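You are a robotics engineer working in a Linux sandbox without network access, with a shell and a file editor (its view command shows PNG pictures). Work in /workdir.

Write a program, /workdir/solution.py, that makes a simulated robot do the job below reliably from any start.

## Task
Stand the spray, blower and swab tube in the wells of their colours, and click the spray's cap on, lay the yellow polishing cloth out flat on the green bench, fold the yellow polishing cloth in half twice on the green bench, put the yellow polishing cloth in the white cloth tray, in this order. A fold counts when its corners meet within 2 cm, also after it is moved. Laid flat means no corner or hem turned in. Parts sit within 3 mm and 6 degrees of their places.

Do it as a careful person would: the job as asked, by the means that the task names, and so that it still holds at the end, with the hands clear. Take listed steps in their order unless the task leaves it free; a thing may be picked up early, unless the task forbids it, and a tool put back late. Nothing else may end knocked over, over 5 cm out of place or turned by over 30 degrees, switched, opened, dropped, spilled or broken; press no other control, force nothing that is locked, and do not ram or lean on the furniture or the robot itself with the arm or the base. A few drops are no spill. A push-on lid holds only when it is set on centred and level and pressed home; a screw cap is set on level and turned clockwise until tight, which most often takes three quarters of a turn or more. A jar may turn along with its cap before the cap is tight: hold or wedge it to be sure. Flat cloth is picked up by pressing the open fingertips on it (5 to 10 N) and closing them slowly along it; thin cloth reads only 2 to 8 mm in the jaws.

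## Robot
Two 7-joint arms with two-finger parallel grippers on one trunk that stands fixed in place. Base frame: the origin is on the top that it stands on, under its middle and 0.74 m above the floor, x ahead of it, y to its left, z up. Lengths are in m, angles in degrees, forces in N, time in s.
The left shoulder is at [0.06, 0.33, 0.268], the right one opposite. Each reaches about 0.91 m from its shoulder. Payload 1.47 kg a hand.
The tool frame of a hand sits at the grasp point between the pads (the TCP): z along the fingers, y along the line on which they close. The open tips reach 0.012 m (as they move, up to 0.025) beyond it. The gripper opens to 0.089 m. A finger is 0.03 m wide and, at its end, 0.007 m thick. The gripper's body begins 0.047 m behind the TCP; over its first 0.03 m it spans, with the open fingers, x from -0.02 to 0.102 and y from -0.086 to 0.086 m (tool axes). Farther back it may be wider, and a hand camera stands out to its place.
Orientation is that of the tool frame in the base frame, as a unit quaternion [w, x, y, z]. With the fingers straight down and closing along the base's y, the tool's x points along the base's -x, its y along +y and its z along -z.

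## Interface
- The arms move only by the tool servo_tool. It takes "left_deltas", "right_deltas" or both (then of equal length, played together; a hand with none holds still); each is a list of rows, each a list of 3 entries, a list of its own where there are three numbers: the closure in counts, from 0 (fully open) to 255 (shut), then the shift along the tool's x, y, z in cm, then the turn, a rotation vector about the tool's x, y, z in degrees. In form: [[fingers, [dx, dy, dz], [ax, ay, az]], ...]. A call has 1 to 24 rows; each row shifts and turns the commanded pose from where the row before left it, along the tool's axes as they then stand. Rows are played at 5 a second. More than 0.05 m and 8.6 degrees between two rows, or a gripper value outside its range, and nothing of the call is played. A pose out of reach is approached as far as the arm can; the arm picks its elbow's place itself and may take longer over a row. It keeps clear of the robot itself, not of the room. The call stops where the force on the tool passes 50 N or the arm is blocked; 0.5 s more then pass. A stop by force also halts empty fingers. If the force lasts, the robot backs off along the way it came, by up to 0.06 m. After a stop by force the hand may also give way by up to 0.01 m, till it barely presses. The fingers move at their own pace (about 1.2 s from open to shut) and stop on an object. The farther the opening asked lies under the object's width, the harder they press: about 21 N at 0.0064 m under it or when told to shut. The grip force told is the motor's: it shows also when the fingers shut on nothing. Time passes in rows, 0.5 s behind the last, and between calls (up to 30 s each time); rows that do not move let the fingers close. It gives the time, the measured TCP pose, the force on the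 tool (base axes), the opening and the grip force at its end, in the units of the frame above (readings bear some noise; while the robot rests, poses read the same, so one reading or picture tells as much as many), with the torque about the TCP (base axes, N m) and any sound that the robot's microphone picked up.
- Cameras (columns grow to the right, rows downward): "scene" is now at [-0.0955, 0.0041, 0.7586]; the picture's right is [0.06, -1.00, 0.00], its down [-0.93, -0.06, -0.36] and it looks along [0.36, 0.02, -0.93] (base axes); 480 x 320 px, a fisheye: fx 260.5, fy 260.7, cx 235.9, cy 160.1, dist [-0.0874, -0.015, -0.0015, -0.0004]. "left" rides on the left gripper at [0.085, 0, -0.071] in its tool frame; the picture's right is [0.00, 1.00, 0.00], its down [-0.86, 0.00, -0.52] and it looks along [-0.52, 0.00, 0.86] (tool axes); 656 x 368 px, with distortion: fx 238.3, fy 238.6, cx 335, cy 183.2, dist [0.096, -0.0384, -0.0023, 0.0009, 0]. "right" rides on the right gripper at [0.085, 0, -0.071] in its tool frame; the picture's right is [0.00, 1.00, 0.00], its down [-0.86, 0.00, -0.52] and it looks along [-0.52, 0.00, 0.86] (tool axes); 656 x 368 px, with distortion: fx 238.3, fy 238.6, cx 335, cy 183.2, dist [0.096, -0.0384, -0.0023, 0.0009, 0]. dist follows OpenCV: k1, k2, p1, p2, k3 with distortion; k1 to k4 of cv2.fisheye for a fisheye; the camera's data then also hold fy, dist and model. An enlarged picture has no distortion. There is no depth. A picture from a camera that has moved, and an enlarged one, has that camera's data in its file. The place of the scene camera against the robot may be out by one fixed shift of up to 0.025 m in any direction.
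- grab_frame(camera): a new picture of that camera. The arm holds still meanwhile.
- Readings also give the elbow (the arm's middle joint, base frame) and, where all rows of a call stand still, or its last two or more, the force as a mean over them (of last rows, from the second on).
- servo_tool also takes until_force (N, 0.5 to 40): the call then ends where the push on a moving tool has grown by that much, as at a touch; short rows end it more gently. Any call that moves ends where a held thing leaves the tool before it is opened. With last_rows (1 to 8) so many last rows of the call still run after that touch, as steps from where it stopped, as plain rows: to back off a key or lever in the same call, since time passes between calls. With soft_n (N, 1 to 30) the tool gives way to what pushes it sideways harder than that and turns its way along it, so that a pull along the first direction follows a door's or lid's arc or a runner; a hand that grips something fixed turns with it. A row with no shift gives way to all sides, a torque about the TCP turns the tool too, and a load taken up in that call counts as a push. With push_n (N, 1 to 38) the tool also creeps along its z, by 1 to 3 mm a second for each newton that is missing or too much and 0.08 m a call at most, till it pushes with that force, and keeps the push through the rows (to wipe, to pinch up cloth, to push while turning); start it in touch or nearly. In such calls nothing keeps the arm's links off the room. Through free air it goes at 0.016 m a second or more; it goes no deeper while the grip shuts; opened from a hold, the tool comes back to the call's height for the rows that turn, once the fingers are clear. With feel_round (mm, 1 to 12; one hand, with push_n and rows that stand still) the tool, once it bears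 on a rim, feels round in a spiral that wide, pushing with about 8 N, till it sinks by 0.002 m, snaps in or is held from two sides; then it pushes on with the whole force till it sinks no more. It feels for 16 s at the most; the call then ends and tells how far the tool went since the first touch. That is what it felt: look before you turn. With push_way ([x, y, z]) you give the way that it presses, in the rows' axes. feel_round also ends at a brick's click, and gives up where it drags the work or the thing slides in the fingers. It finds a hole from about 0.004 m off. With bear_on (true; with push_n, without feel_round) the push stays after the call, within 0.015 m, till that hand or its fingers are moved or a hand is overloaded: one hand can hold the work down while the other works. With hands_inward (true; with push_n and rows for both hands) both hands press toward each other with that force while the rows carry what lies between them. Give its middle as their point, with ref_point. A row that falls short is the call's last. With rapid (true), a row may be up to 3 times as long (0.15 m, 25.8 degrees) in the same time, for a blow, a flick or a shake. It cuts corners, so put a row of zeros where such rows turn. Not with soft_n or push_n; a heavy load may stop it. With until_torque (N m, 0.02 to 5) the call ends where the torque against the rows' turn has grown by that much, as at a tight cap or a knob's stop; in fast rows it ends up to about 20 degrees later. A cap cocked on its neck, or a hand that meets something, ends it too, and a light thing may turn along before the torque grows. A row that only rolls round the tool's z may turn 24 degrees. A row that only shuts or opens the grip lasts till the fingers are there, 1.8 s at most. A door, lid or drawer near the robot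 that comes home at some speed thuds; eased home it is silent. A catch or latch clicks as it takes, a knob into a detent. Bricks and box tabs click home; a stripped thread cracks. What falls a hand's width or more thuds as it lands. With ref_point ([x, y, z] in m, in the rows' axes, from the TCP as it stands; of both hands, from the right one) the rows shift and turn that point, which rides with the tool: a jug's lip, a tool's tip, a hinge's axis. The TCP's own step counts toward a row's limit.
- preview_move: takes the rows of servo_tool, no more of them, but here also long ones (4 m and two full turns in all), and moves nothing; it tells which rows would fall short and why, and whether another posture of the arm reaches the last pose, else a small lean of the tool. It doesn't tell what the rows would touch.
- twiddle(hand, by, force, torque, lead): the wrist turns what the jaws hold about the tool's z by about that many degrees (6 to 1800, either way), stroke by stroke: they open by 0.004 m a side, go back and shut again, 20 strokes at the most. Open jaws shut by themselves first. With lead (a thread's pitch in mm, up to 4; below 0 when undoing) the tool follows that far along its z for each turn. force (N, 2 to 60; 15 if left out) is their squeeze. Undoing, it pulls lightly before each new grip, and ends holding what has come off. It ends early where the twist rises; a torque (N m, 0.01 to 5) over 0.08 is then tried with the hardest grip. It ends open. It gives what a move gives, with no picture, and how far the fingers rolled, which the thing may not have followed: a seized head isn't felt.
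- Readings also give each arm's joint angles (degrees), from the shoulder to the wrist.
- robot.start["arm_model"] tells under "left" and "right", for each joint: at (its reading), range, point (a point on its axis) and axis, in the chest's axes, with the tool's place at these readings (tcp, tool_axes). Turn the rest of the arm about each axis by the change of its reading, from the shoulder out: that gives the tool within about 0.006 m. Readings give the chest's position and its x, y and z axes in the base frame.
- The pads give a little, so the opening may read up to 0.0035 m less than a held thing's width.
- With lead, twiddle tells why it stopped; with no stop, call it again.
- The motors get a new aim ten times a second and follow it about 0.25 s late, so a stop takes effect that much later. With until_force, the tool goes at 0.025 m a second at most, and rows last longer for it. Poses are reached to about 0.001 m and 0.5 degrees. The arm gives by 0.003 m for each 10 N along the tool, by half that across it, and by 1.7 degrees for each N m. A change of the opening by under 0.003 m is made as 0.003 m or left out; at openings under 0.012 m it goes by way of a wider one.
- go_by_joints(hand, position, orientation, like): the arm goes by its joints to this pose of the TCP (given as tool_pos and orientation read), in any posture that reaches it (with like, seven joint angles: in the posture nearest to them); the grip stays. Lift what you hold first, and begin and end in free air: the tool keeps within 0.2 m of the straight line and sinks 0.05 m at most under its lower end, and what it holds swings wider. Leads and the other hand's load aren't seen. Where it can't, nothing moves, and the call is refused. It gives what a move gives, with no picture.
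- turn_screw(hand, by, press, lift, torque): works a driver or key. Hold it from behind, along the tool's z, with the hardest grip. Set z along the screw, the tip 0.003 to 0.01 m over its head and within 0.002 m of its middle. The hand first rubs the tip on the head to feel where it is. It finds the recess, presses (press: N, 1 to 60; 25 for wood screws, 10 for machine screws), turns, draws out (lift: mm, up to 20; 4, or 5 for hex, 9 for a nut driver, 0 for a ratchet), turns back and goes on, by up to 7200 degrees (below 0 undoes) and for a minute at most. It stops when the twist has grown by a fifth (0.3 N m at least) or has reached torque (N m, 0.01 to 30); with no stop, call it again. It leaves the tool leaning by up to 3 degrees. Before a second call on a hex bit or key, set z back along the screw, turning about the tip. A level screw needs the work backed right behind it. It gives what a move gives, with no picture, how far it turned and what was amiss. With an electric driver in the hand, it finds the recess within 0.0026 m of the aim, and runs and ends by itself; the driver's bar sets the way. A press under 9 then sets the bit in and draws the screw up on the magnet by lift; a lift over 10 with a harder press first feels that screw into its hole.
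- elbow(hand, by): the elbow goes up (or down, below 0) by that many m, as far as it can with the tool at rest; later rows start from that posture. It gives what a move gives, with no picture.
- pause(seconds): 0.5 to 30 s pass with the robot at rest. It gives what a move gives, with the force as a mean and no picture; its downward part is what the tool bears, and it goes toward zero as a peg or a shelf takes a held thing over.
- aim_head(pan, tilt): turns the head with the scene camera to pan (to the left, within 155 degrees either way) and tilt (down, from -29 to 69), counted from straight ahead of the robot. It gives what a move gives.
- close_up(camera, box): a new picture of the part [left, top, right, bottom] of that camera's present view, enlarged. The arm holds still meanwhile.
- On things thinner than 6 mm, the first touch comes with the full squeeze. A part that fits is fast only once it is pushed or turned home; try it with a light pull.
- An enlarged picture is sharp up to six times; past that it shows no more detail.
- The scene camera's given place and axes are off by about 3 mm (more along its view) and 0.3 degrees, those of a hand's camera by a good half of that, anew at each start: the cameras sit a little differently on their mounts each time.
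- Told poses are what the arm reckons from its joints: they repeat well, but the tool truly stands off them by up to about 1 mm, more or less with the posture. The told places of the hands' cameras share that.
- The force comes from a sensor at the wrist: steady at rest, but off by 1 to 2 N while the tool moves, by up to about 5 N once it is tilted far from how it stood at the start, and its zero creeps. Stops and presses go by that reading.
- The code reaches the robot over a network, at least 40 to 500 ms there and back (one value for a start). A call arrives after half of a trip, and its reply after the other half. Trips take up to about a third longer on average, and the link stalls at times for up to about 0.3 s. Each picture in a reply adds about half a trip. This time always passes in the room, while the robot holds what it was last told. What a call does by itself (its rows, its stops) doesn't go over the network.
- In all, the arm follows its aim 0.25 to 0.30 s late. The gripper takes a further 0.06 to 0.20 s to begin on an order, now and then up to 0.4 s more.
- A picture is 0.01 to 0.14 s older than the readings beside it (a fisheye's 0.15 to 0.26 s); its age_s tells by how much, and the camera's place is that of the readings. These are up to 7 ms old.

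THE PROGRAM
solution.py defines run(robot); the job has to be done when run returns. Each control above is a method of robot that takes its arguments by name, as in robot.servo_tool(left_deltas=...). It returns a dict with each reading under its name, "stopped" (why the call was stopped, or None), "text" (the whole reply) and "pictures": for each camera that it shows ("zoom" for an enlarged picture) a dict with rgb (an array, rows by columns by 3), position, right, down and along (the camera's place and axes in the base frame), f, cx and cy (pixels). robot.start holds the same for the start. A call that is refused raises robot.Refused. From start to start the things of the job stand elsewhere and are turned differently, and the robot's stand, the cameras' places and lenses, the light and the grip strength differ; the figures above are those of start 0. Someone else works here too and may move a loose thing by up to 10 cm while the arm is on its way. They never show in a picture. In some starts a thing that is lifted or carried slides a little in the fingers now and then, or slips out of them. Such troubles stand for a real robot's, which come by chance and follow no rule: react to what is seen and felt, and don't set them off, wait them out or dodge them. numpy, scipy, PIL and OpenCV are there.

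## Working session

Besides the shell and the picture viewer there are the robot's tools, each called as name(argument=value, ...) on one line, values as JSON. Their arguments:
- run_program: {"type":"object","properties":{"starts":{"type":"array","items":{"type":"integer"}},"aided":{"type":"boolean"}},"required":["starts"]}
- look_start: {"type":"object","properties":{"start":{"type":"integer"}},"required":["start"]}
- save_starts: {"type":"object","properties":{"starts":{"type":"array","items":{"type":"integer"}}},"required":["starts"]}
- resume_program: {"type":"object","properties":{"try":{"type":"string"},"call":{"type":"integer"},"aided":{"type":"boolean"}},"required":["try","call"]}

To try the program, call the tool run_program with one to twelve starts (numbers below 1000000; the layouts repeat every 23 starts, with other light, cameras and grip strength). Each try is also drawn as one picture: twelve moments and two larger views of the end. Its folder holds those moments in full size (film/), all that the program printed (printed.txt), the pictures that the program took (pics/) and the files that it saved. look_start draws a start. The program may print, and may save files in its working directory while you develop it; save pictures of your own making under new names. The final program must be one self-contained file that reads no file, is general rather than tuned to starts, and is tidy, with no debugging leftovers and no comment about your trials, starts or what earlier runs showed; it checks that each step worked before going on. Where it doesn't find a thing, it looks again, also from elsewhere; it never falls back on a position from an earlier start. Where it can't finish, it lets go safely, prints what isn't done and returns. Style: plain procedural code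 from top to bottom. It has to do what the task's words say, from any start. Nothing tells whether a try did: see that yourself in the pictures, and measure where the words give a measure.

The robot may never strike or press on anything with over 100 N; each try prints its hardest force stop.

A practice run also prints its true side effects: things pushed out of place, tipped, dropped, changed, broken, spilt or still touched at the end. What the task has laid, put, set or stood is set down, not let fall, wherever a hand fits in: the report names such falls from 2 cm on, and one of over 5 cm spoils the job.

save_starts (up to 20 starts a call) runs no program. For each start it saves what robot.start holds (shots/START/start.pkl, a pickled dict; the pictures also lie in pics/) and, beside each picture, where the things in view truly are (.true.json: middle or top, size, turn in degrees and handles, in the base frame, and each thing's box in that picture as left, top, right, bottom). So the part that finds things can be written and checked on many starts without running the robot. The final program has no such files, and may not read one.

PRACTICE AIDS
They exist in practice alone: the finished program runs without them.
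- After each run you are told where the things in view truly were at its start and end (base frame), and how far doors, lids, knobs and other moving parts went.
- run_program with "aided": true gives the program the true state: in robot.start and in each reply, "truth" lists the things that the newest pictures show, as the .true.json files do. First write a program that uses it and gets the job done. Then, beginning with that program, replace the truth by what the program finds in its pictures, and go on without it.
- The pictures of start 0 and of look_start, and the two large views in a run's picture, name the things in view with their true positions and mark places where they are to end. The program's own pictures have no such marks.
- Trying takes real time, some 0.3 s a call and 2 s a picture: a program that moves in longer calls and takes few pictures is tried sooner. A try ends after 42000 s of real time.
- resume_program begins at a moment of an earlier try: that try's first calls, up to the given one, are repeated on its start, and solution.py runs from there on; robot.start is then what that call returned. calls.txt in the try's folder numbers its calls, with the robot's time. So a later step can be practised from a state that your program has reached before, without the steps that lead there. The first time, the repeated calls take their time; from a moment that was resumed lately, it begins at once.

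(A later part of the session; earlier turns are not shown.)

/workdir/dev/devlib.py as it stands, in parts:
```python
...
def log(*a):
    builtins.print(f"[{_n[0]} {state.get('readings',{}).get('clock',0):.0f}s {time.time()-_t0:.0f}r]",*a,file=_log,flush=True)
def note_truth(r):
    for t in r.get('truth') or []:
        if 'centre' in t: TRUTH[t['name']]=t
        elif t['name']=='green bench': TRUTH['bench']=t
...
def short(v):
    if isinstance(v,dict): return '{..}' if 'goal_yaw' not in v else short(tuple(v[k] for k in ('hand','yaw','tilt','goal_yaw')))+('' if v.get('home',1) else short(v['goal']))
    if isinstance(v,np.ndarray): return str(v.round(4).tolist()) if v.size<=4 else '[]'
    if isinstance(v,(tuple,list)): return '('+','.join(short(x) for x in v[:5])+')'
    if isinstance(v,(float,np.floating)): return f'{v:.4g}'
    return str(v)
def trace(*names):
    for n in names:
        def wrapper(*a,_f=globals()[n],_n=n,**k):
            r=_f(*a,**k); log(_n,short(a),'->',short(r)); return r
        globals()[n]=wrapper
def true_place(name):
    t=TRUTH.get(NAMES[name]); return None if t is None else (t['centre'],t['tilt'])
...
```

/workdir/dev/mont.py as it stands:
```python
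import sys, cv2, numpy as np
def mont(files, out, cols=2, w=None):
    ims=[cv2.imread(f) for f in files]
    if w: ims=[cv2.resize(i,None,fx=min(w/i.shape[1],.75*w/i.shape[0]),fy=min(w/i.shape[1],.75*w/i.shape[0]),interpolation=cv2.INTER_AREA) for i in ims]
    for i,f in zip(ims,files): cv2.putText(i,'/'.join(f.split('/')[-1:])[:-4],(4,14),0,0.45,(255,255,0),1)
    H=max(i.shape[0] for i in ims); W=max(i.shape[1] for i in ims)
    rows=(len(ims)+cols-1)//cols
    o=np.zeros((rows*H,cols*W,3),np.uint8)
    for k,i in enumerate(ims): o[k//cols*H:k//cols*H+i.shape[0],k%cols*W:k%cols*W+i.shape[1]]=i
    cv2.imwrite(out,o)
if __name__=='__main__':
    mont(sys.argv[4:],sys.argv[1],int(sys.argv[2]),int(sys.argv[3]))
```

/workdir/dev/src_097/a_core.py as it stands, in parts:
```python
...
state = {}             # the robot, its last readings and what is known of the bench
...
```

View /workdir/runs/097_start129/film.png

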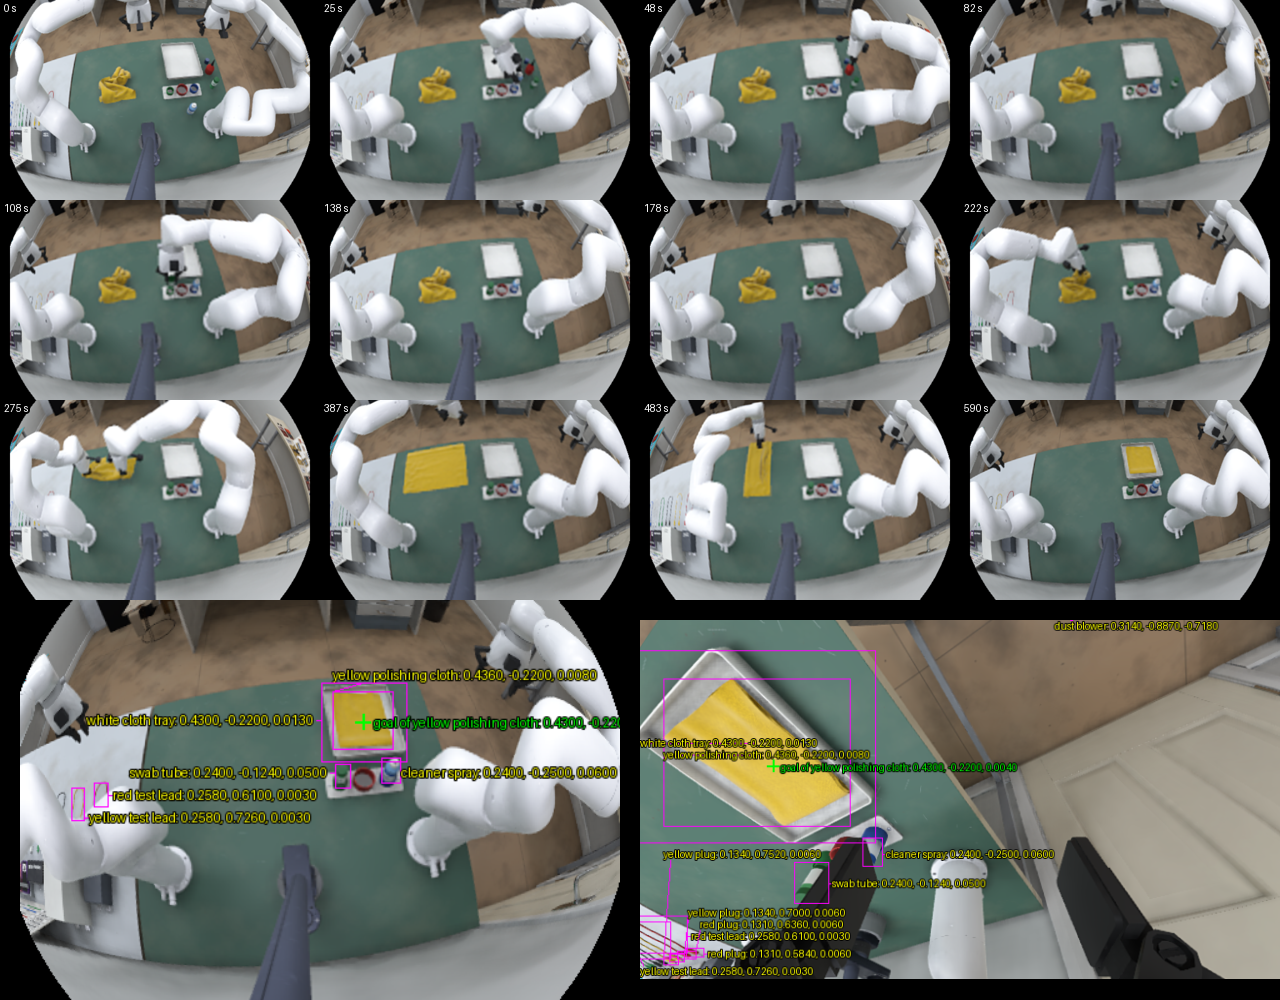

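```bash
cd /workdir && sed -n 1060,1150p solution.py; sed -n 25,62p runs/097_start129/calls.txt | cut -c1-260; ls runs/097_start129/pics | head -60
```

```text
    if not there:
        here = pose_of(hand)[0]
        done = min(range(len(route)), key=lambda k: norm(route[k][0] - here))
        if carry(hand, [shifted(pose, 0.01 * UP) for pose in route[done::-1]]):
            lower_to(hand, grip)
    set_opening([hand], width + 0.014)
    state["things"][name] = plan["goal"] if there else place
    return there


def is_home(hand, name):
    """Whether a thing's upper band is seen where it is when the thing stands in its place."""
    home = home_of(name)
    picture = close_up(hand, thing_points(name, home), 25)
    score, found = fit(picture, lambda v: thing_parts(name, home[0] + [*v, 0])[-1:], [0, 0], [0.002] * 2)
    return score > 0.28 and norm(found) < 0.008


def put_home(name):
    """Stands a thing in its place, finding and taking it anew whenever it has moved or slipped."""
    for count in range(14):
        if name not in state["things"]:
            command("pause", seconds=2)
            search_for(name)
        plan = choose_transfer(name)
        if plan is None:
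            drag_clear(name)
        elif transfer(name, plan, feel=count % 3 == 2):
            hand = plan["hand"]
            move(*({hand: pose} for pose in approach(hand, pose_of(hand))[2:0:-1]))
            if plan["home"] and is_home(hand, name):
                if name == "cap":
                    click_cap(hand)
                state["done"].append(name)
                return
            if plan["home"] or name not in spot_things(photograph(hand)):
                del state["things"][name]
    raise Trouble(f"the {name} could not be put in its place")


# ---------------------------------------------------------------- seeing the cloth

CLOTH = (0.29, 0.37)   # its short and its long side
THICKNESS = 0.001
CELL = 0.002           # the spacing of the points of its outline


def free_area():
    """The limits (near, far, right, left) of the bench's clear part, beside the tray and the rack."""
    top = cv2.morphologyEx(np.uint8(state["bench"]), cv2.MORPH_OPEN, np.ones((7, 7)))
    grid = bench_grid(0.005)
    beside = max(tray_parts(*state["tray"])[0][1][:, 1].max(), *(well[1] + 0.035 for well in state["wells"].values()))
    return 0.13, grid[top.sum(1) > 20, 0, 0].max(), beside, grid[0, top.sum(0) > 20, 1].max()


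def cloth_outline(picture, z=0.003):
    """Evenly spaced points around the cloth, counterclockwise, or None."""
    grid = bench_grid(CELL)
    _, far, _, left = free_area()
    yellow = sample(picture["colour"]["yellow"], project(picture, grid + z * UP)) > 0.45
    yellow &= (grid[..., 0] < far + 0.05) & (grid[..., 1] < left + 0.01) & (grid[..., 1] > state["tray"][1] - 0.2)
    borders, _ = cv2.findContours(cv2.morphologyEx(np.uint8(yellow), cv2.MORPH_OPEN, np.ones((3, 3))),
                                  cv2.RETR_EXTERNAL, cv2.CHAIN_APPROX_NONE)
    border = max(borders, key=cv2.contourArea, default=None)
    if border is None or cv2.contourArea(border) * CELL**2 < 0.006:
        return None
    points = ndimage.gaussian_filter1d(grid[border[:, 0, 1], border[:, 0, 0]], 1, axis=0, mode="wrap")
    points = points if area_of(points) > 0 else points[::-1]
    way = np.cumsum(norm(points - np.roll(points, 1, 0)))
    return np.transpose([np.interp(np.arange(0, way[-1], CELL), way, values, period=way[-1]) for values in points.T])


def area_of(points):
    return np.cross(points, np.roll(points, -1, 0))[:, 2].sum() / 2


def share_open(points):
    return area_of(points) / np.prod(CLOTH)


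def look_at_cloth(*first):
    """The cloth's outline as seen from above; first are lookouts to try before the usual ones."""
    for hand, pose in first + (("left", (vec(0.48, 0.16, 0.42), downward(0, 5))),
                               ("right", (vec(0.40, -0.12, 0.40), downward(60, 15))),
                               ("left", (vec(0.42, 0.10, 0.30), downward(-30, -15)))):
        points = cloth_outline(look_from(hand, pose))
        if points is not None:
            sharper = cloth_outline(close_up(hand, points, 20))
            return points if sharper is None else sharper
    raise Trouble("the cloth was not found")

25 33.6 s servo_tool
26 33.6 s close_up
27 36.0 s servo_tool
28 37.5 s go_by_joints
29 38.8 s servo_tool
30 38.9 s grab_frame
31 40.1 s servo_tool
32 40.1 s grab_frame
33 40.4 s close_up
34 41.7 s servo_tool
35 43.5 s servo_tool
36 44.9 s servo_tool
37 46.3 s servo_tool
38 47.1 s servo_tool
39 48.5 s servo_tool
40 49.7 s servo_tool
41 51.8 s servo_tool
42 52.6 s go_by_joints
43 53.9 s servo_tool
44 54.0 s grab_frame
45 55.2 s servo_tool
46 55.2 s grab_frame
47 55.5 s close_up
48 56.8 s servo_tool
49 58.4 s servo_tool
50 60.0 s servo_tool
51 61.4 s servo_tool
52 63.9 s pause
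53 65.3 s servo_tool
54 67.2 s go_by_joints
55 67.3 s grab_frame
56 71.1 s go_by_joints
57 71.2 s grab_frame
58 73.5 s go_by_joints
59 73.5 s grab_frame
60 76.5 s go_by_joints
61 76.5 s grab_frame
62 79.3 s go_by_joints
000_left.json
000_left.png
000_right.json
000_right.png
000_scene.json
000_scene.png
004_right.json
004_right.png
005_zoom.json
005_zoom.png
006_right.json
006_right.png
008_right.json
008_right.png
009_zoom.json
009_zoom.png
013_right.json
013_right.png
015_right.json
015_right.png
016_zoom.json
016_zoom.png
024_zoom.json
024_zoom.png
031_zoom.json
031_zoom.png
036_right.json
036_right.png
038_right.json
038_right.png
039_zoom.json
039_zoom.png
053_right.json
053_right.png
055_right.json
055_right.png
056_zoom.json
056_zoom.png
066_right.json
066_right.png
069_right.json
069_right.png
071_right.json
071_right.png
074_right.json
074_right.png
076_right.json
076_right.png
079_right.json
079_right.png
082_left.json
082_left.png
083_zoom.json
083_zoom.png
084_left.json
084_left.png
087_left.json
087_left.png
092_right.json
092_right.png
```

```bash
cd /workdir && cd runs/097_start129/pics && python3 /workdir/dev/mont.py /workdir/m.png 2 640 036_right.png 038_right.png 039_zoom.png 053_right.png 055_right.png 056_zoom.png 066_right.png; ls .. ; ls ../film
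```

```text
calls.txt
film
film.png
pics
printed.txt
solution.py
00_0s.png
01_25s.png
02_48s.png
03_82s.png
04_108s.png
05_138s.png
06_178s.png
07_222s.png
08_275s.png
09_387s.png
10_483s.png
11_590s.png
```

View /workdir/m.png

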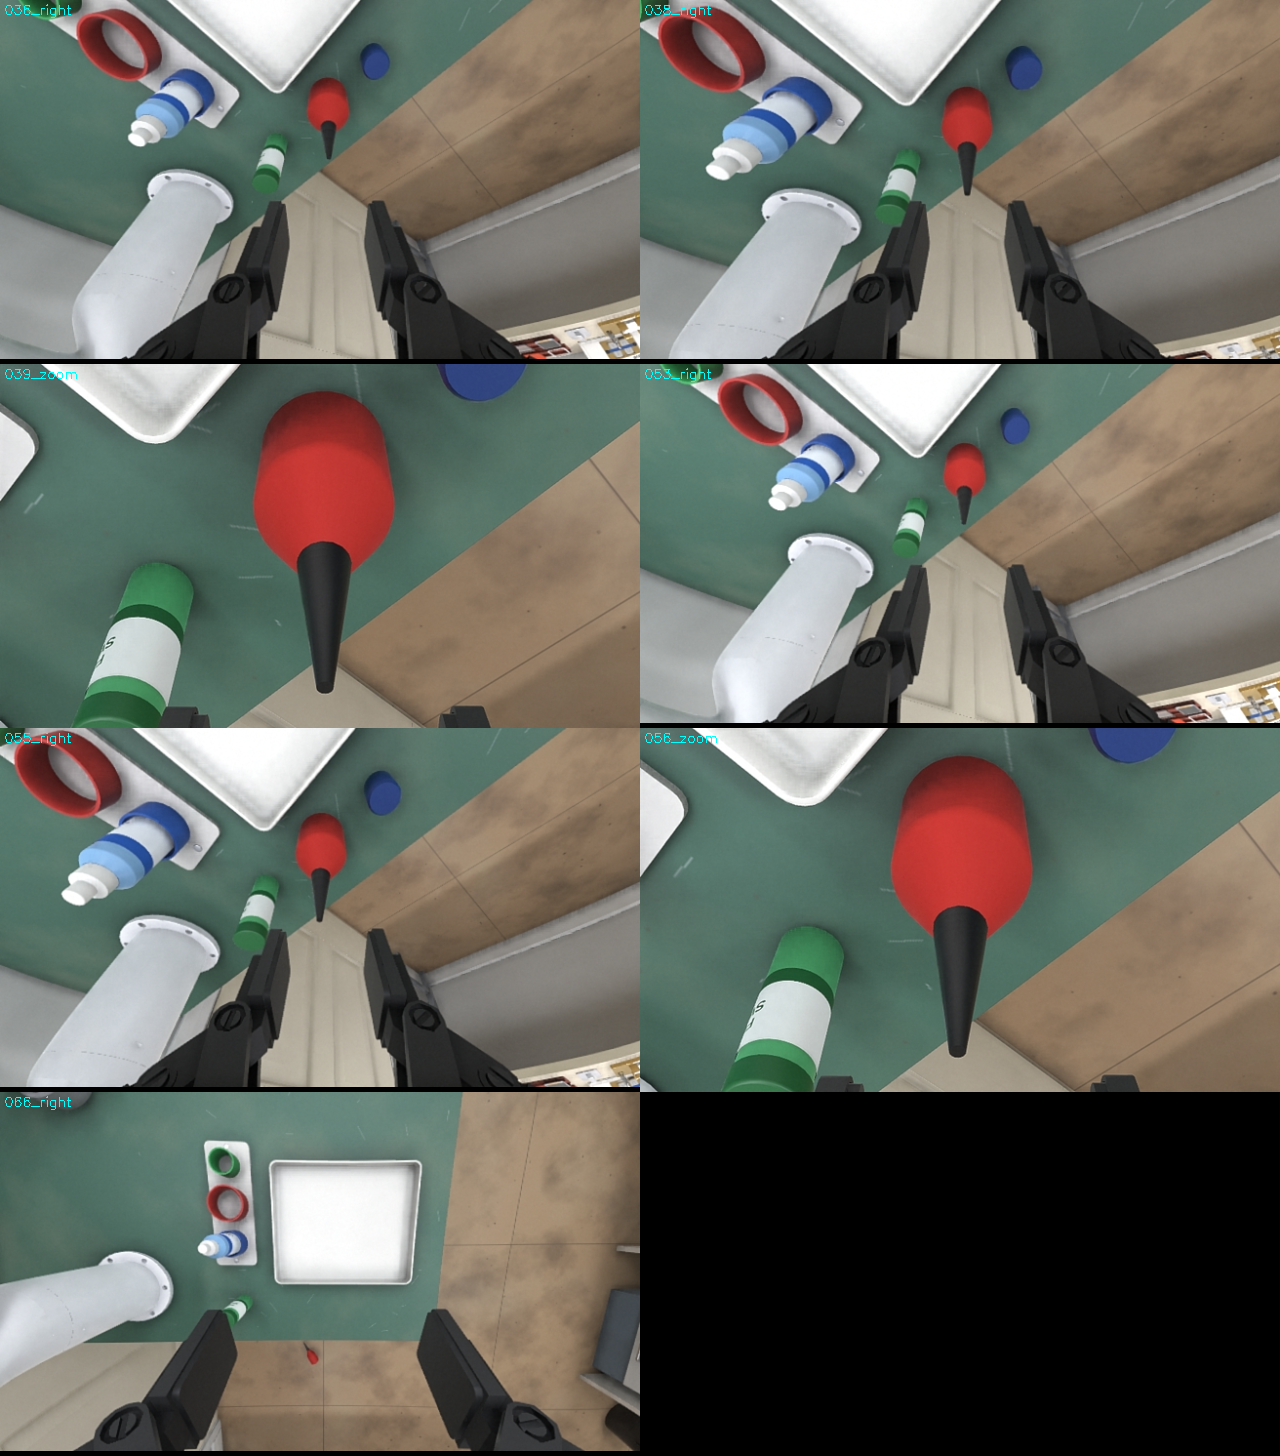

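```bash
cd /workdir; cat dev/hooks.py; cat dev/build.sh; sed -n '/^def run/,$p' solution.py; grep -n "def begin\|def attempt\|def start" solution.py
```

```text
def K():
    TRUTH.pop('yellow polishing cloth',None); command('grab_frame',camera='scene'); c=cloth_truth()
    return np.array(c['own_corners']) if c else np.zeros((4,3))
def mm(v): return (np.asarray(v)*1000).round().astype(int).tolist()
def gaps(tag):
    k=K(); log(tag,mm(k),'gaps',mm(norm(k-np.roll(k,-1,0))),mm(norm(k[:2]-k[2:])),'tips',[mm(tips_of(h)) for h in HANDS if tips_of(h)[2]<.06]); return k
def after(name,f):
    g=globals()[name]
    def w(*a,**k):
        r=g(*a,**k); f(r,*a); return r
    globals()[name]=w
def before(name,f):
    g=globals()[name]
    def w(*a,**k):
        f(*a); return g(*a,**k)
    globals()[name]=w
PHASE=['items']
def phase(n): return lambda *a:(PHASE.__setitem__(0,n),log('==',n))
def _cn(r,pic,guess,*a):
    c=cloth_truth()
    if c and r is not None:
        k=np.array(c['own_corners']); i=np.argsort(norm(k-r))[:2]; log('corner',mm((r-guess)[:2]),'truth-found',[mm(k[j]-r) for j in i if norm(k[j]-r)<.04])
    else: log('corner',r,guess)
after('corner_near',_cn)
after('pinch',lambda r,h,*a:log('pinch',h,reading(h,'width')))
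after('stretch',lambda r,*a:log('stretch',round(2*(r+OFF_TIP)+.015,3)))
after('clamp_end',lambda r,*a:(log('clamp',r,reading('left','width')),gaps('clamped')))
after('slide',lambda r,c,d,i:gaps(f'slid {mm(d)}'))
def _shape(p,*a):
    if p is None or (not a and PHASE[0]!='spread' and PHASE[0]!='stow'): return
    r=shape_of(p); c=cloth_truth(); k=np.array(c['own_corners']) if c else r[0]
    log('shape',mm(r[1]),mm(r[2]),'open',c and c['lies_open'],mm(r[0][:,:2]),'miss',mm([norm(p-q).min() for q in r[0]]),'off',mm([norm((k-q)[:,:2]).min() for q in r[0]]))
after('look_at_cloth',_shape); after('look_at_tray',_shape)
def _sf(r,c):
    t=cloth_truth(); k=np.array(t['own_corners']) if t else np.zeros((1,3)); k=k[np.argmin(norm(k-c))]
    log('short',mm(r),'at',mm(c[:2]),'true',mm(k-c*[1,1,0]))
after('shortfall',_sf); after('border_inside',lambda r,c,i,d:log('border',i,mm(r)))
after('line_up',lambda r,h,g,p:log('line_up',(r*1000).round(1)[:2],((p[0][1].mean(0)+r)*1000).round(1)[:2]))
before('stroke_out',lambda t,s:log('STROKE',mm(t['point'][:2]),mm(s)))
before('hang_and_lay',lambda p:p['lay'] is turning_over and log('TURN'))
after('put_home',lambda r,n:log('home',n,true_place(n)))
after('attempt',lambda r,*a:r and log('TROUBLE',r))
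import sys; before('set_down',lambda *a:log('set_down',a,sys.exc_info()[1]))
before('spread_cloth',phase('spread')); before('fold_lengthwise',phase('fold1')); before('fold_crosswise',phase('fold2')); before('stow_cloth',phase('stow'))
after('spread_cloth',lambda r:gaps('FLAT')); after('fold_lengthwise',lambda *a:gaps('FOLD1')); after('fold_crosswise',lambda *a:gaps('FOLD2')); after('stow_cloth',lambda *a:gaps('END'))
before('let_go',lambda *a:PHASE[0]=='fold1' and gaps('held'))
trace('transfer')
def watch(x=None):
    x=free_area()[1] if x is None else x
    state['opening']['right']=OPEN; swing('right',(vec(x-.01,-.16,.24),downward(-90,-35))); move({'right':(vec(x,-.07,.075),downward(-90,-48))}); photograph('right')
def side(name,point=None,r=.035):
    t=tips_of('left') if point is None else point
    snap(name,close_up('right',[t+[a*r,0,b*r*.5+.005] for a in(-1,1) for b in(-1,1)],0))
after('left_at_edge',lambda r,*a:log('left_at_edge',r))

_ce=clamp_end
def clamp_end(*a):
    global let_go
    keep=let_go
    def let_go(*b): log('jaws',reading('left','width')); keep(*b)
    try: return _ce(*a)
    finally: let_go=keep
def resurvey(robot):
    """rebuilds the state in a resumed clean run whose things are all racked"""
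    boot(robot); state['done']=list(THINGS)
    for l in lookouts()[:2]:
        p=look_from(*l); state['wells']=state['wells'] or find_wells(p)
        if state['tray'] is None: state['tray']=find_tray(p)
    t=state['tray']; state['wells']={k:vec(t[0]-0.189,t[1]+d,WELL_FLOOR) for k,d in (('green',.095),('red',.034),('blue',-.029))}
    for n in THINGS: state['things'][n]=home_of(n)
    look_from("left", (vec(0.48, 0.16, 0.42), downward(0, 5))); log('free',np.round(free_area(),3),state['mount']['left']['shift'])
WATCH=[False]; _sa=send_alone
def send_alone(h,p):
    if WATCH[0] and h=='left': rise(h); swing(h,p)
    else: _sa(h,p)
cd /workdir; cat src/*.py dev/devlib.py "$@" > solution.py; python3 -m py_compile solution.py
def run(robot):
    state.update(robot=robot, pose={}, mount={}, bench_colour={}, things={}, done=[], wells=None, tray=None,
                 bench=False, heard="", doubts=[], opening=dict.fromkeys(HANDS, OPEN))
    take_readings(robot.start)
    undone = {"the job": attempt(survey_bench)}
    if not undone["the job"]:
        for name in 2 * list(THINGS):
            if name not in state["done"] and (name != "cap" or "spray" in state["done"]):
                undone[f"putting the {name} in its place"] = attempt(put_home, name)
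        if "spray" not in state["done"]:
            undone["putting the cap in its place"] = "the spray is not in its well"
        for state["attempts"] in range(5, -1, -1):
            undone["folding and stowing the cloth"] = attempt(do_cloth)
            if not undone["folding and stowing the cloth"]:
                break
    for hand in HANDS:
        undone[f"taking the {hand} hand clear"] = attempt(park, hand)
    for step, reason in undone.items():
        if reason:
            print(f"Not done: {step}, as {reason}.")
    for doubt in state["doubts"]:
        print(f"Not sure: {doubt}.")
1886:def attempt(step, *arguments):
```

```bash
cd /workdir && cat src/z_main.py; cat dev/e41.py; cat dev/e43.py; ls dev
```

```text
# ---------------------------------------------------------------- the job

def let_go_safely():
    """Sets down whatever the hands hold."""
    for hand in HANDS:
        if state["opening"][hand] == 0 and reading(hand, "width") > 0.009:
            position, axes = pose_of(hand)
            glide({hand: (at_height(position, FINGER_REACH), axes)}, step=0.005, until_force=4)
            set_opening([hand], min(reading(hand, "width") + 0.014, OPEN))
    holding = [hand for hand in HANDS if state["opening"][hand] == 0 and has_cloth([hand])]
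    if holding:
        set_down(holding)


def attempt(step, *arguments):
    """Runs a step. Returns what went wrong, or None."""
    try:
        step(*arguments)
        return None
    except (Trouble, ValueError, LookupError, cv2.error) as trouble:
        if step is not let_go_safely:
            attempt(let_go_safely)
        return str(trouble)


def do_cloth():
    fold_lengthwise(spread_cloth(fold_plans))
    fold_crosswise(check_fold(2))
    look_at_tray()
    stow_cloth(check_fold(4))
    check_stowed()


def run(robot):
    state.update(robot=robot, pose={}, mount={}, bench_colour={}, things={}, done=[], wells=None, tray=None,
                 bench=False, heard="", doubts=[], opening=dict.fromkeys(HANDS, OPEN))
    take_readings(robot.start)
    undone = {"the job": attempt(survey_bench)}
    if not undone["the job"]:
        for name in 2 * list(THINGS):
            if name not in state["done"] and (name != "cap" or "spray" in state["done"]):
                undone[f"putting the {name} in its place"] = attempt(put_home, name)
        if "spray" not in state["done"]:
            undone["putting the cap in its place"] = "the spray is not in its well"
        for state["attempts"] in range(5, -1, -1):
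            undone["folding and stowing the cloth"] = attempt(do_cloth)
            if not undone["folding and stowing the cloth"]:
                break
    for hand in HANDS:
        undone[f"taking the {hand} hand clear"] = attempt(park, hand)
    for step, reason in undone.items():
        if reason:
            print(f"Not done: {step}, as {reason}.")
    for doubt in state["doubts"]:
        print(f"Not sure: {doubt}.")
def do_cloth(): pass
trace('search_for','set_cap_on','plan_drag')
CUR={}; DROPPED=[]; DRAGGED=[]
_choose=choose_transfer
def choose_transfer(name):
    CUR['name']=name
    if False:
        DRAGGED.append(name); log('forced drag',true_place(name)); return None
    r=_choose(name); log('believed',name,short(state['things'][name]),'true',true_place(name),'plan',short(r)); return r
_seen=as_seen
def as_seen(p,place):
    r=_seen(p,place); foot,axis=place; sight=unit(p['position']-foot); end=foot+(sight@axis>0)*.03*axis
    v=sample(p['light'],project(p,[end+np.linspace(-.012,.012,13)[:,None]*unit(cross(axis,sight))]))[0]
    log('as_seen',round(sight@axis,2),round(v[3:-3].mean()/min(v[0],v[-1]),2),'flip' if r is not place else '',true_place('cap')); snap(f'cap{_n[0]}',p); return r
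_carry=carry
def carry(hand,route):
    n=CUR['name']
    if n not in DROPPED:
        DROPPED.append(n); glide({hand:route[0]},{hand:route[1]}); p=pose_of(hand); q=between(p,route[2],0.25)
        q=(q[0]-[0,0,0.01],q[1]@turn([1,0,0],-9)@turn([0,1,0],-9)); glide({hand:q}); set_opening([hand],0.07); glide({hand:shifted(p,0.06*UP)}); set_opening([hand],0); photograph(hand); log('DROPPED',true_place(n)); return False
    return _carry(hand,route)
def do_cloth(): pass
_run=run
def run(robot):
    note_truth(robot.start); _run(robot)
base.py
build.sh
cl.sh
clothlog.py
clothplan.py
devlib.py
ds.py
e1.py
e10.py
e11.py
e12.py
e13.py
e14.py
e15.py
e16.py
e17.py
e18.py
e19.py
e2.py
e20.py
e21.py
e22.py
e23.py
e24.py
e25.py
e26.py
e27.py
e28.py
e29.py
e3.py
e30.py
e31.py
e32.py
e33.py
e34.py
e35.py
e36.py
e37.py
e38.py
e39.py
e4.py
e40.py
e41.py
e42.py
e43.py
e44.py
e45.py
e46.py
e5.py
e6.py
e7.py
e8.py
e9.py
heaptest.py
hooks.py
it.sh
kin.py
last.sh
mk.sh
mkset.py
model.py
mont.py
off.py
ov.py
plantest.py
queue.txt
redo.py
see.sh
solution_094.py
solution_097.py
src_051
src_060
src_065
src_069
src_080
src_082
src_085
src_090
src_094
src_097
src_old
sum.sh
t_kin.py
tiles.py
tops.py
v1.py
views.py
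vis.py
```

```bash
cd /workdir && cat dev/devlib.py dev/clothlog.py; cat dev/plantest.py; cat dev/off.py
```

```text
# ======== dev only
import builtins, pickle, time
np.set_printoptions(precision=4,suppress=True,linewidth=170)
_log=open('log.txt','w'); _t0=time.time(); _n=[0]; TRUTH={}
def log(*a):
    builtins.print(f"[{_n[0]} {state.get('readings',{}).get('clock',0):.0f}s {time.time()-_t0:.0f}r]",*a,file=_log,flush=True)
def note_truth(r):
    for t in r.get('truth') or []:
        if 'centre' in t: TRUTH[t['name']]=t
        elif t['name']=='green bench': TRUTH['bench']=t
_command=command
def command(name,**kw):
    r=_command(name,**kw); _n[0]+=1; note_truth(r)
    for h in HANDS:
        if h+'_elbow' in r and name not in('grab_frame','close_up') and r[h+'_elbow'][0]<-0.06: log('ELBOW',h,r[h+'_elbow'],r[h+'_joint angles'],r[h+'_tool_pos'])
    if r.get('stopped'): log('STOP',name,r['stopped'][:110].replace('the force on the tool changed by as much as was asked','touch').split(';')[0])
    return r
def boot(robot):
    state.update(robot=robot,pose={},mount={},bench_colour={},things={},done=[],wells=None,tray=None,bench=False,heard="",doubts=[],attempts=1); note_truth(robot.start)
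    if 'left_tool_pos' not in robot.start: command('pause',seconds=0.5)
    else: take_readings(robot.start)
    state['opening']={h:(0 if reading(h,'width')<0.01 else min(OPEN,reading(h,'width'))) for h in HANDS}
def show(tag,h):
    log(tag,h,reading(h,'tool_pos'),'F',reading(h,'wrist_force'),'w',reading(h,'width'),reading(h,'finger_force'),'J',reading(h,'joint angles'))
def cloth_truth(): return TRUTH.get('yellow polishing cloth')
def cinfo(tag):
    c=cloth_truth()
    if not c: return None
    k=np.array(c['own_corners']); log(tag,'open',c['lies_open'],'top',c['top_z'],k.tolist(),'sides',norm(k-np.roll(k,-1,0)).round(3)); return k
NAMES={'spray':'cleaner spray','blower':'dust blower','swab tube':'swab tube','cap':'spray cap'}
def short(v):
    if isinstance(v,dict): return '{..}' if 'goal_yaw' not in v else short(tuple(v[k] for k in ('hand','yaw','tilt','goal_yaw')))+('' if v.get('home',1) else short(v['goal']))
    if isinstance(v,np.ndarray): return str(v.round(4).tolist()) if v.size<=4 else '[]'
    if isinstance(v,(tuple,list)): return '('+','.join(short(x) for x in v[:5])+')'
    if isinstance(v,(float,np.floating)): return f'{v:.4g}'
    return str(v)
def trace(*names):
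    for n in names:
        def wrapper(*a,_f=globals()[n],_n=n,**k):
            r=_f(*a,**k); log(_n,short(a),'->',short(r)); return r
        globals()[n]=wrapper
def true_place(name):
    t=TRUTH.get(NAMES[name]); return None if t is None else (t['centre'],t['tilt'])
def variant():
    """next line of dev/queue.txt"""
    import fcntl
    with open('/workdir/dev/queue.txt','r+') as f:
        fcntl.flock(f,fcntl.LOCK_EX); L=f.read().strip().split('\n'); f.seek(0); f.truncate(); f.write('\n'.join(L[1:]))
    log('VARIANT',L[0]); return eval(L[0])
import sys
VIEWS=[]; LAST={}
def top_view(p,pts=None,tag=''):
    x,y=np.mgrid[.65:.05:-.002,.46:-.34:-.002]
    im=np.ascontiguousarray(sample(np.float32(p['rgb']),project(p,np.stack([x,y,0*x+.003],-1))).astype(np.uint8)[...,::-1])
    c=cloth_truth()
    if c:
        for i,k in enumerate(c['own_corners']): cv2.circle(im,UV(k),2,(255,0,0),-1); cv2.putText(im,f"{i}" + (f"^{k[2]*1000:.0f}" if k[2]>0.008 else ''),UV(k),0,.4,(255,0,0),1)
        tag+=f" open {c['lies_open']}"
    if pts is not None:
        for t in find_tips(pts): cv2.putText(im,f"{t['worth']*9.4:.0f}",tuple(np.add(UV(t['point']),(-8,12))),0,.35,(0,0,255),1)
    cv2.putText(im,tag,(2,12),0,.45,(255,255,255),1)
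    VIEWS.append(im); save_views()
def UV(q): return (int((.46-q[1])*500),int((.65-q[0])*500))
def save_views():
    v=VIEWS+[0*VIEWS[0]]*(-len(VIEWS)%5)
    cv2.imwrite('views.png',np.vstack([np.hstack(v[i:i+5]) for i in range(0,len(v),5)]))
_outline=cloth_outline
def cloth_outline(p,*a,**k):
    pts=_outline(p,*a,**k)
    if p['f']<300 and PHASE[0]!='stow' or sys._getframe(1).f_code.co_name=='shortfall': return pts
    top_view(p,pts,str(_n[0]))
    LAST.setdefault('shots',[]).append(dict(pic={k:v for k,v in p.items() if k not in('colour','blurred','smooth','light')},truth=cloth_truth(),pts=pts,call=_n[0]))
    pickle.dump(dict(shots=LAST['shots'],state={k:v for k,v in state.items() if k not in('robot','readings')}),open('out.pkl','wb'))
    return pts
_pinch=pinch
def pinch(h,q,out,*a,**k):
    if VIEWS: cv2.line(VIEWS[-1],UV(q),UV(q+out*.036),(0,0,0) if h=='left' else (255,0,255),2); save_views()
    return _pinch(h,q,out,*a,**k)
def reboot(robot,run):
    boot(robot); o=pickle.load(open(f'/workdir/runs/{run}/out.pkl','rb'))['state']
    for k in ('mount','bench_colour','things','wells','tray','bench','done'): state[k]=o[k]
def snap(name,p): cv2.imwrite(name+'.png',p['rgb'][...,::-1])
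def rows(hand,items,**o):
    """items: (width, base-frame shift)"""
    R=pose_of(hand)[1]; state['opening'][hand]=items[-1][0]
    return command('servo_tool',**{hand+'_deltas':[[int(round(255*(1-w/OPEN))),(100*np.asarray(d,float)@R).tolist(),[0,0,0]] for w,d in items]},**o)
def tipcam(hand,name):
    p=pose_of(hand); t=p[0]+p[1][:,2]*0.02; snap(name,close_up(hand,[t+p[1][:,1]*.07,t-p[1][:,1]*.07,t+[0,0,.02]],4))
def peek(hand,point,name,r=0.06):
    point=np.asarray(point,float); snap(name,close_up(hand,[point+[a*r,b*r,0] for a in(-1,1) for b in(-1,1)],2))
def over(hand,point,yaw,z=0.12):
    return leaning(hand,at_height(point,z),yaw)
def wrench(hand,tag):
    R=pose_of(hand)[1]; log(tag,hand,'z',round(pose_of(hand)[0][2],4),'F',np.round(reading(hand,'wrist_force')@R,1),'T',np.round(reading(hand,'torque')@R,3),'w',reading(hand,'width'),'tilt',np.degrees(R[2,:2]).round(2))
def press(hand,n,force,w=None):
    w=state['opening'][hand] if w is None else w
    return rows(hand,[(w,[0,0,0])]*n,push_n=force,bear_on=True)
def sceneshot(name,pts,r=0.03):
    s=command('grab_frame',camera='scene')['pictures']['scene']
    A=np.array([s['right'],s['down'],s['along']]); q=(np.asarray(pts,float)-s['position'])@A.T
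    px=cv2.fisheye.distortPoints((q[:,:2]/q[:,2:])[None],np.array([[s['f'],0,s['cx']],[0,s['fy'],s['cy']],[0,0,1]]),np.array(s['dist'],float))[0]
    m=(px.min(0)+px.max(0))/2; h=max(np.ptp(px[:,0])/3,np.ptp(px[:,1])/2)/2+6; m=np.clip(m,[3*h,2*h],[480-3*h,320-2*h])
    snap(name,command('close_up',camera='scene',box=[int(v) for v in (m[0]-3*h,m[1]-2*h,m[0]+3*h,m[1]+2*h)])['pictures']['zoom'])
def both(hands,widths,force,still=3):
    d={h+'_deltas':[[int(round(255*(1-state['opening'][h]/OPEN))),[0,0,0],[0,0,0]]]*still+[[int(round(255*(1-w/OPEN))),[0,0,0],[0,0,0]] for w in widths] for h in hands}
    for h in hands: state['opening'][h]=widths[-1]
    return command('servo_tool',**d,push_n=force)
def topshot(name,pts,hand='left'):
    c=np.mean(pts,0); look_from(hand,(vec(min(c[0]+.1,.56),c[1],0.3),downward(0,10)))
    snap(name,close_up(hand,pts,25))
def tip_pose(tips,yaw,tilt=0):
    R=downward(yaw,tilt); return np.asarray(tips,float)-FINGER_REACH*R[:,2]+UP*0.015*abs(np.sin(np.radians(tilt))),R
def shot(n,hands=HANDS):
    k=gaps(n); sceneshot(n,list(k)+[pose_of(h)[0] for h in hands])
def rel(path,ws): return [[int(round(255*(1-w/OPEN))),(100*a[1].T@(b[0]-a[0])).tolist(),Rotation.from_matrix(a[1].T@b[1]).as_rotvec(degrees=True).tolist()] for w,a,b in zip(ws[1:],path,path[1:])]
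def send(hand,path,ws,**o):
    state['opening'][hand]=ws[-1]; return command('servo_tool',**{hand+'_deltas':rel(path,ws)},**o)
exec(open('/workdir/dev/off.py').read())
import json
def setup(s):
    T={t['name']+('T' if 'top' in t else ''):t for f in glob.glob(f'shots/{s}/pics/*.true.json') for t in json.load(open(f))['things']}
    c=vec(*T['green benchT']['top']); tray=c+[0.22,-0.22,0]
    state['tray']=vec(tray[0],tray[1],0); state['wells']={k:tray+[-0.189,d,WELL_FLOOR] for k,d in (('green',.095),('red',.034),('blue',-.029))}
    state['things']={n:(at_height(T[N]['centre'],0),UP) for n,N in NAMES.items() if N in T}
    g=bench_grid(0.005); state['bench']=(abs(g[...,0]-c[0])<0.39)&(abs(g[...,1]-c[1])<0.43)&(norm(g-vec(*T['yellow polishing cloth']['centre']))>0.15)
    return c
def solve(n):
    out=[]
    for k in range(7):
        p=choose_transfer(n)
        if p is None:
            pl=state['things'][n]; d=plan_drag(n) if abs(pl[1][2])<.5 else None
            if d is None: return out+['FAIL']
            state['things'][n]=(pl[0]+d[2],pl[1]); out.append(('drag',d[0][0],d[2][:2].round(2).tolist())); continue
        out.append((p['hand'][0],round(p['yaw']),p['tilt'],round(p['goal_yaw']))+(() if p['home'] else (p['goal'][0][:2].round(2).tolist(),'up' if p['goal'][1][2]>.5 else 'lie')))
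        state['things'][n]=p['goal']
        if p['home']: return out
    return out+['LOOP']
if sys.argv[1]=='std':
  for s in range(23):
    setup(s); t=time.time(); print(s,[solve(n) for n in THINGS if n in state['things'] and (n!='cap' or 'spray' in state['things'])],round(time.time()-t))
    b=yaw_of(state["wells"]["red"] - shoulder("right")); over = at_height(state["wells"]["red"], TRAVEL_Z), downward(b, -15)
    assert posture('right',approach("right", shifted(over, 0.1 * heading(b) - 0.1 * UP))[0])
elif sys.argv[1]=='lie':
  rng=np.random.default_rng(int(sys.argv[2]))
  for k in range(24):
    s=rng.integers(23); c=setup(s); n=list(THINGS)[k%4]
    if len(state['things'])<4: continue
    for m in list(THINGS)[:k%4]: state['things'][m]=home_of(m)
    th=THINGS[n]
    while 1:
        mid=state['things'][n][0]*1+[*rng.normal(0,.06,2),0]; u=heading(rng.uniform(0,360)); mid[2]=floor_at(mid)+th['radius']
        sp=np.array([[*(mid+u*a*th['height']),th['radius']] for a in (-.4,-.2,0,.2,.4)])
        if gap_to_posts(sp,bench_posts(but=n))>0 and mid[1]>c[1]-.41 and mid[0]<c[0]+.37: break
    state['things'][n]=(mid-u*th['height']/2,u)
    if n=='cap' and k%8==7: state['things'][n]=(at_height(mid,.03),-UP)
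    t=time.time(); print(s,n,mid[:2].round(2),round(yaw_of(u)),'gap',round(gap_to_posts(sp,bench_posts(but=n)),3),solve(n),round(time.time()-t),flush=True)

if sys.argv[1]=='dbg':
 for st,n in ((0,'spray'),(4,'swab tube'),(13,'blower')):
  setup(st)
  for m in list(THINGS)[:list(THINGS).index(n)]: state['things'][m]=home_of(m)
  pl=state['things'][n]; posts=bench_posts(n); w=grip_of(n,pl)[1]; print(st,n,{k:v[0][:2].tolist() for k,v in state['things'].items()},home_of(n)[0])
  for tilt in (0,-10,-20,-30,-40,-48):
    held=in_tool(grip_pose(n,pl,0,tilt),pl)
    a=[(y,round(1000*c)) for y in range(-180,180,15) if (c:=clearance('right',approach('right',grip_pose(n,pl,y,tilt)),w+.026,posts))>0]
    b=[(y,round(1000*c)) for y in range(-180,180,15) if (c:=clearance('right',approach('right',set_pose(held,home_of(n),y)),w+.014,posts))>0]
    print(tilt,a,'|',b)
# offline helpers: load the sources and saved pictures
import sys,glob,pickle,time,os; sys.path.insert(0,'/workdir/dev')
import vis
from vis import plane,hcat,vcat
for _f in sorted(glob.glob('/workdir/src/[a-y]_*.py')): exec(compile(open(_f).read(),_f,'exec'))
np.set_printoptions(precision=4,suppress=True,linewidth=200)
state.update(pose={},bench_colour={},mount={},opening={h:OPEN for h in HANDS})
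def dev_pic(h,shot):
    state['pose'][h]=shot['pose']; return develop(h,shot)
def overlay(p,parts,col=(0,255,255),im=None):
    im=np.ascontiguousarray(p['rgb'][...,::-1]) if im is None else im
    for c,pts in parts: cv2.polylines(im,[np.int32(cv2.convexHull(np.float32(project(p,pts)))*16)],True,col,1,cv2.LINE_AA,4)
    return im
def fresh(o):
    state.update(mount={},bench_colour={},things={},racked=[]); state.pop('wells',None)
    for h,k0,k in (('right','r1','rf'),('left','cloth','lf')):
        dev_pic(h,o[k0]); p=dev_pic(h,o[k]); pose=pose_of(h)
        s,v=fit(p,lambda v: fingertips(shifted(pose,-pose[1]@v)),np.zeros(3),[0.002]*3); state['mount'][h]['shift']+=v
NAMES={'spray':'cleaner spray','blower':'dust blower','swab tube':'swab tube','cap':'spray cap'}
def crop(im,p,pts,size=330):
    uv=project(p,pts); c=(uv.min(0)+uv.max(0))/2; h=np.ptp(uv,axis=0).max()/2+8
    M=np.array([[size/2/h,0,size/2-c[0]*size/2/h],[0,size/2/h,size/2-c[1]*size/2/h]])
    out=cv2.warpAffine(im,M,(size,size),flags=cv2.INTER_CUBIC); return out,M
def pic(p,parts):
    out,M=crop(np.ascontiguousarray(p['rgb'][...,::-1]),p,np.vstack([x[1] for x in parts]))
    for c,pts in parts:
        uv=project(p,pts)@M[:,:2].T+M[:,2]; cv2.polylines(out,[np.int32(cv2.convexHull(np.float32(uv))*16)],True,(0,255,255),1,cv2.LINE_AA,4)
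    return out
```

```bash
cd /workdir && cat > dev/e47.py <<'EOF'
def do_cloth(): pass
trace('search_for','set_cap_on','is_home','insert','lower_to','carry')
_choose=choose_transfer
def choose_transfer(name):
    r=_choose(name); log('believed',name,short(state['things'][name]),'true',true_place(name),'plan',short(r)); return r
_c2=command
def command(name,**kw):
    r=_c2(name,**kw)
    if name=='servo_tool' and state['opening']['right']==0:
        log('  held',r['right_tool_pos'],'w',r['right_width'],r['right_finger_force'],'F',r['right_wrist_force'],r.get('heard'),r.get('stopped'))
    return r
_run=run
def run(robot):
    note_truth(robot.start); _run(robot)
EOF
sh dev/build.sh dev/clothlog.py dev/hooks.py dev/e47.py
```

```text
(no output)
```

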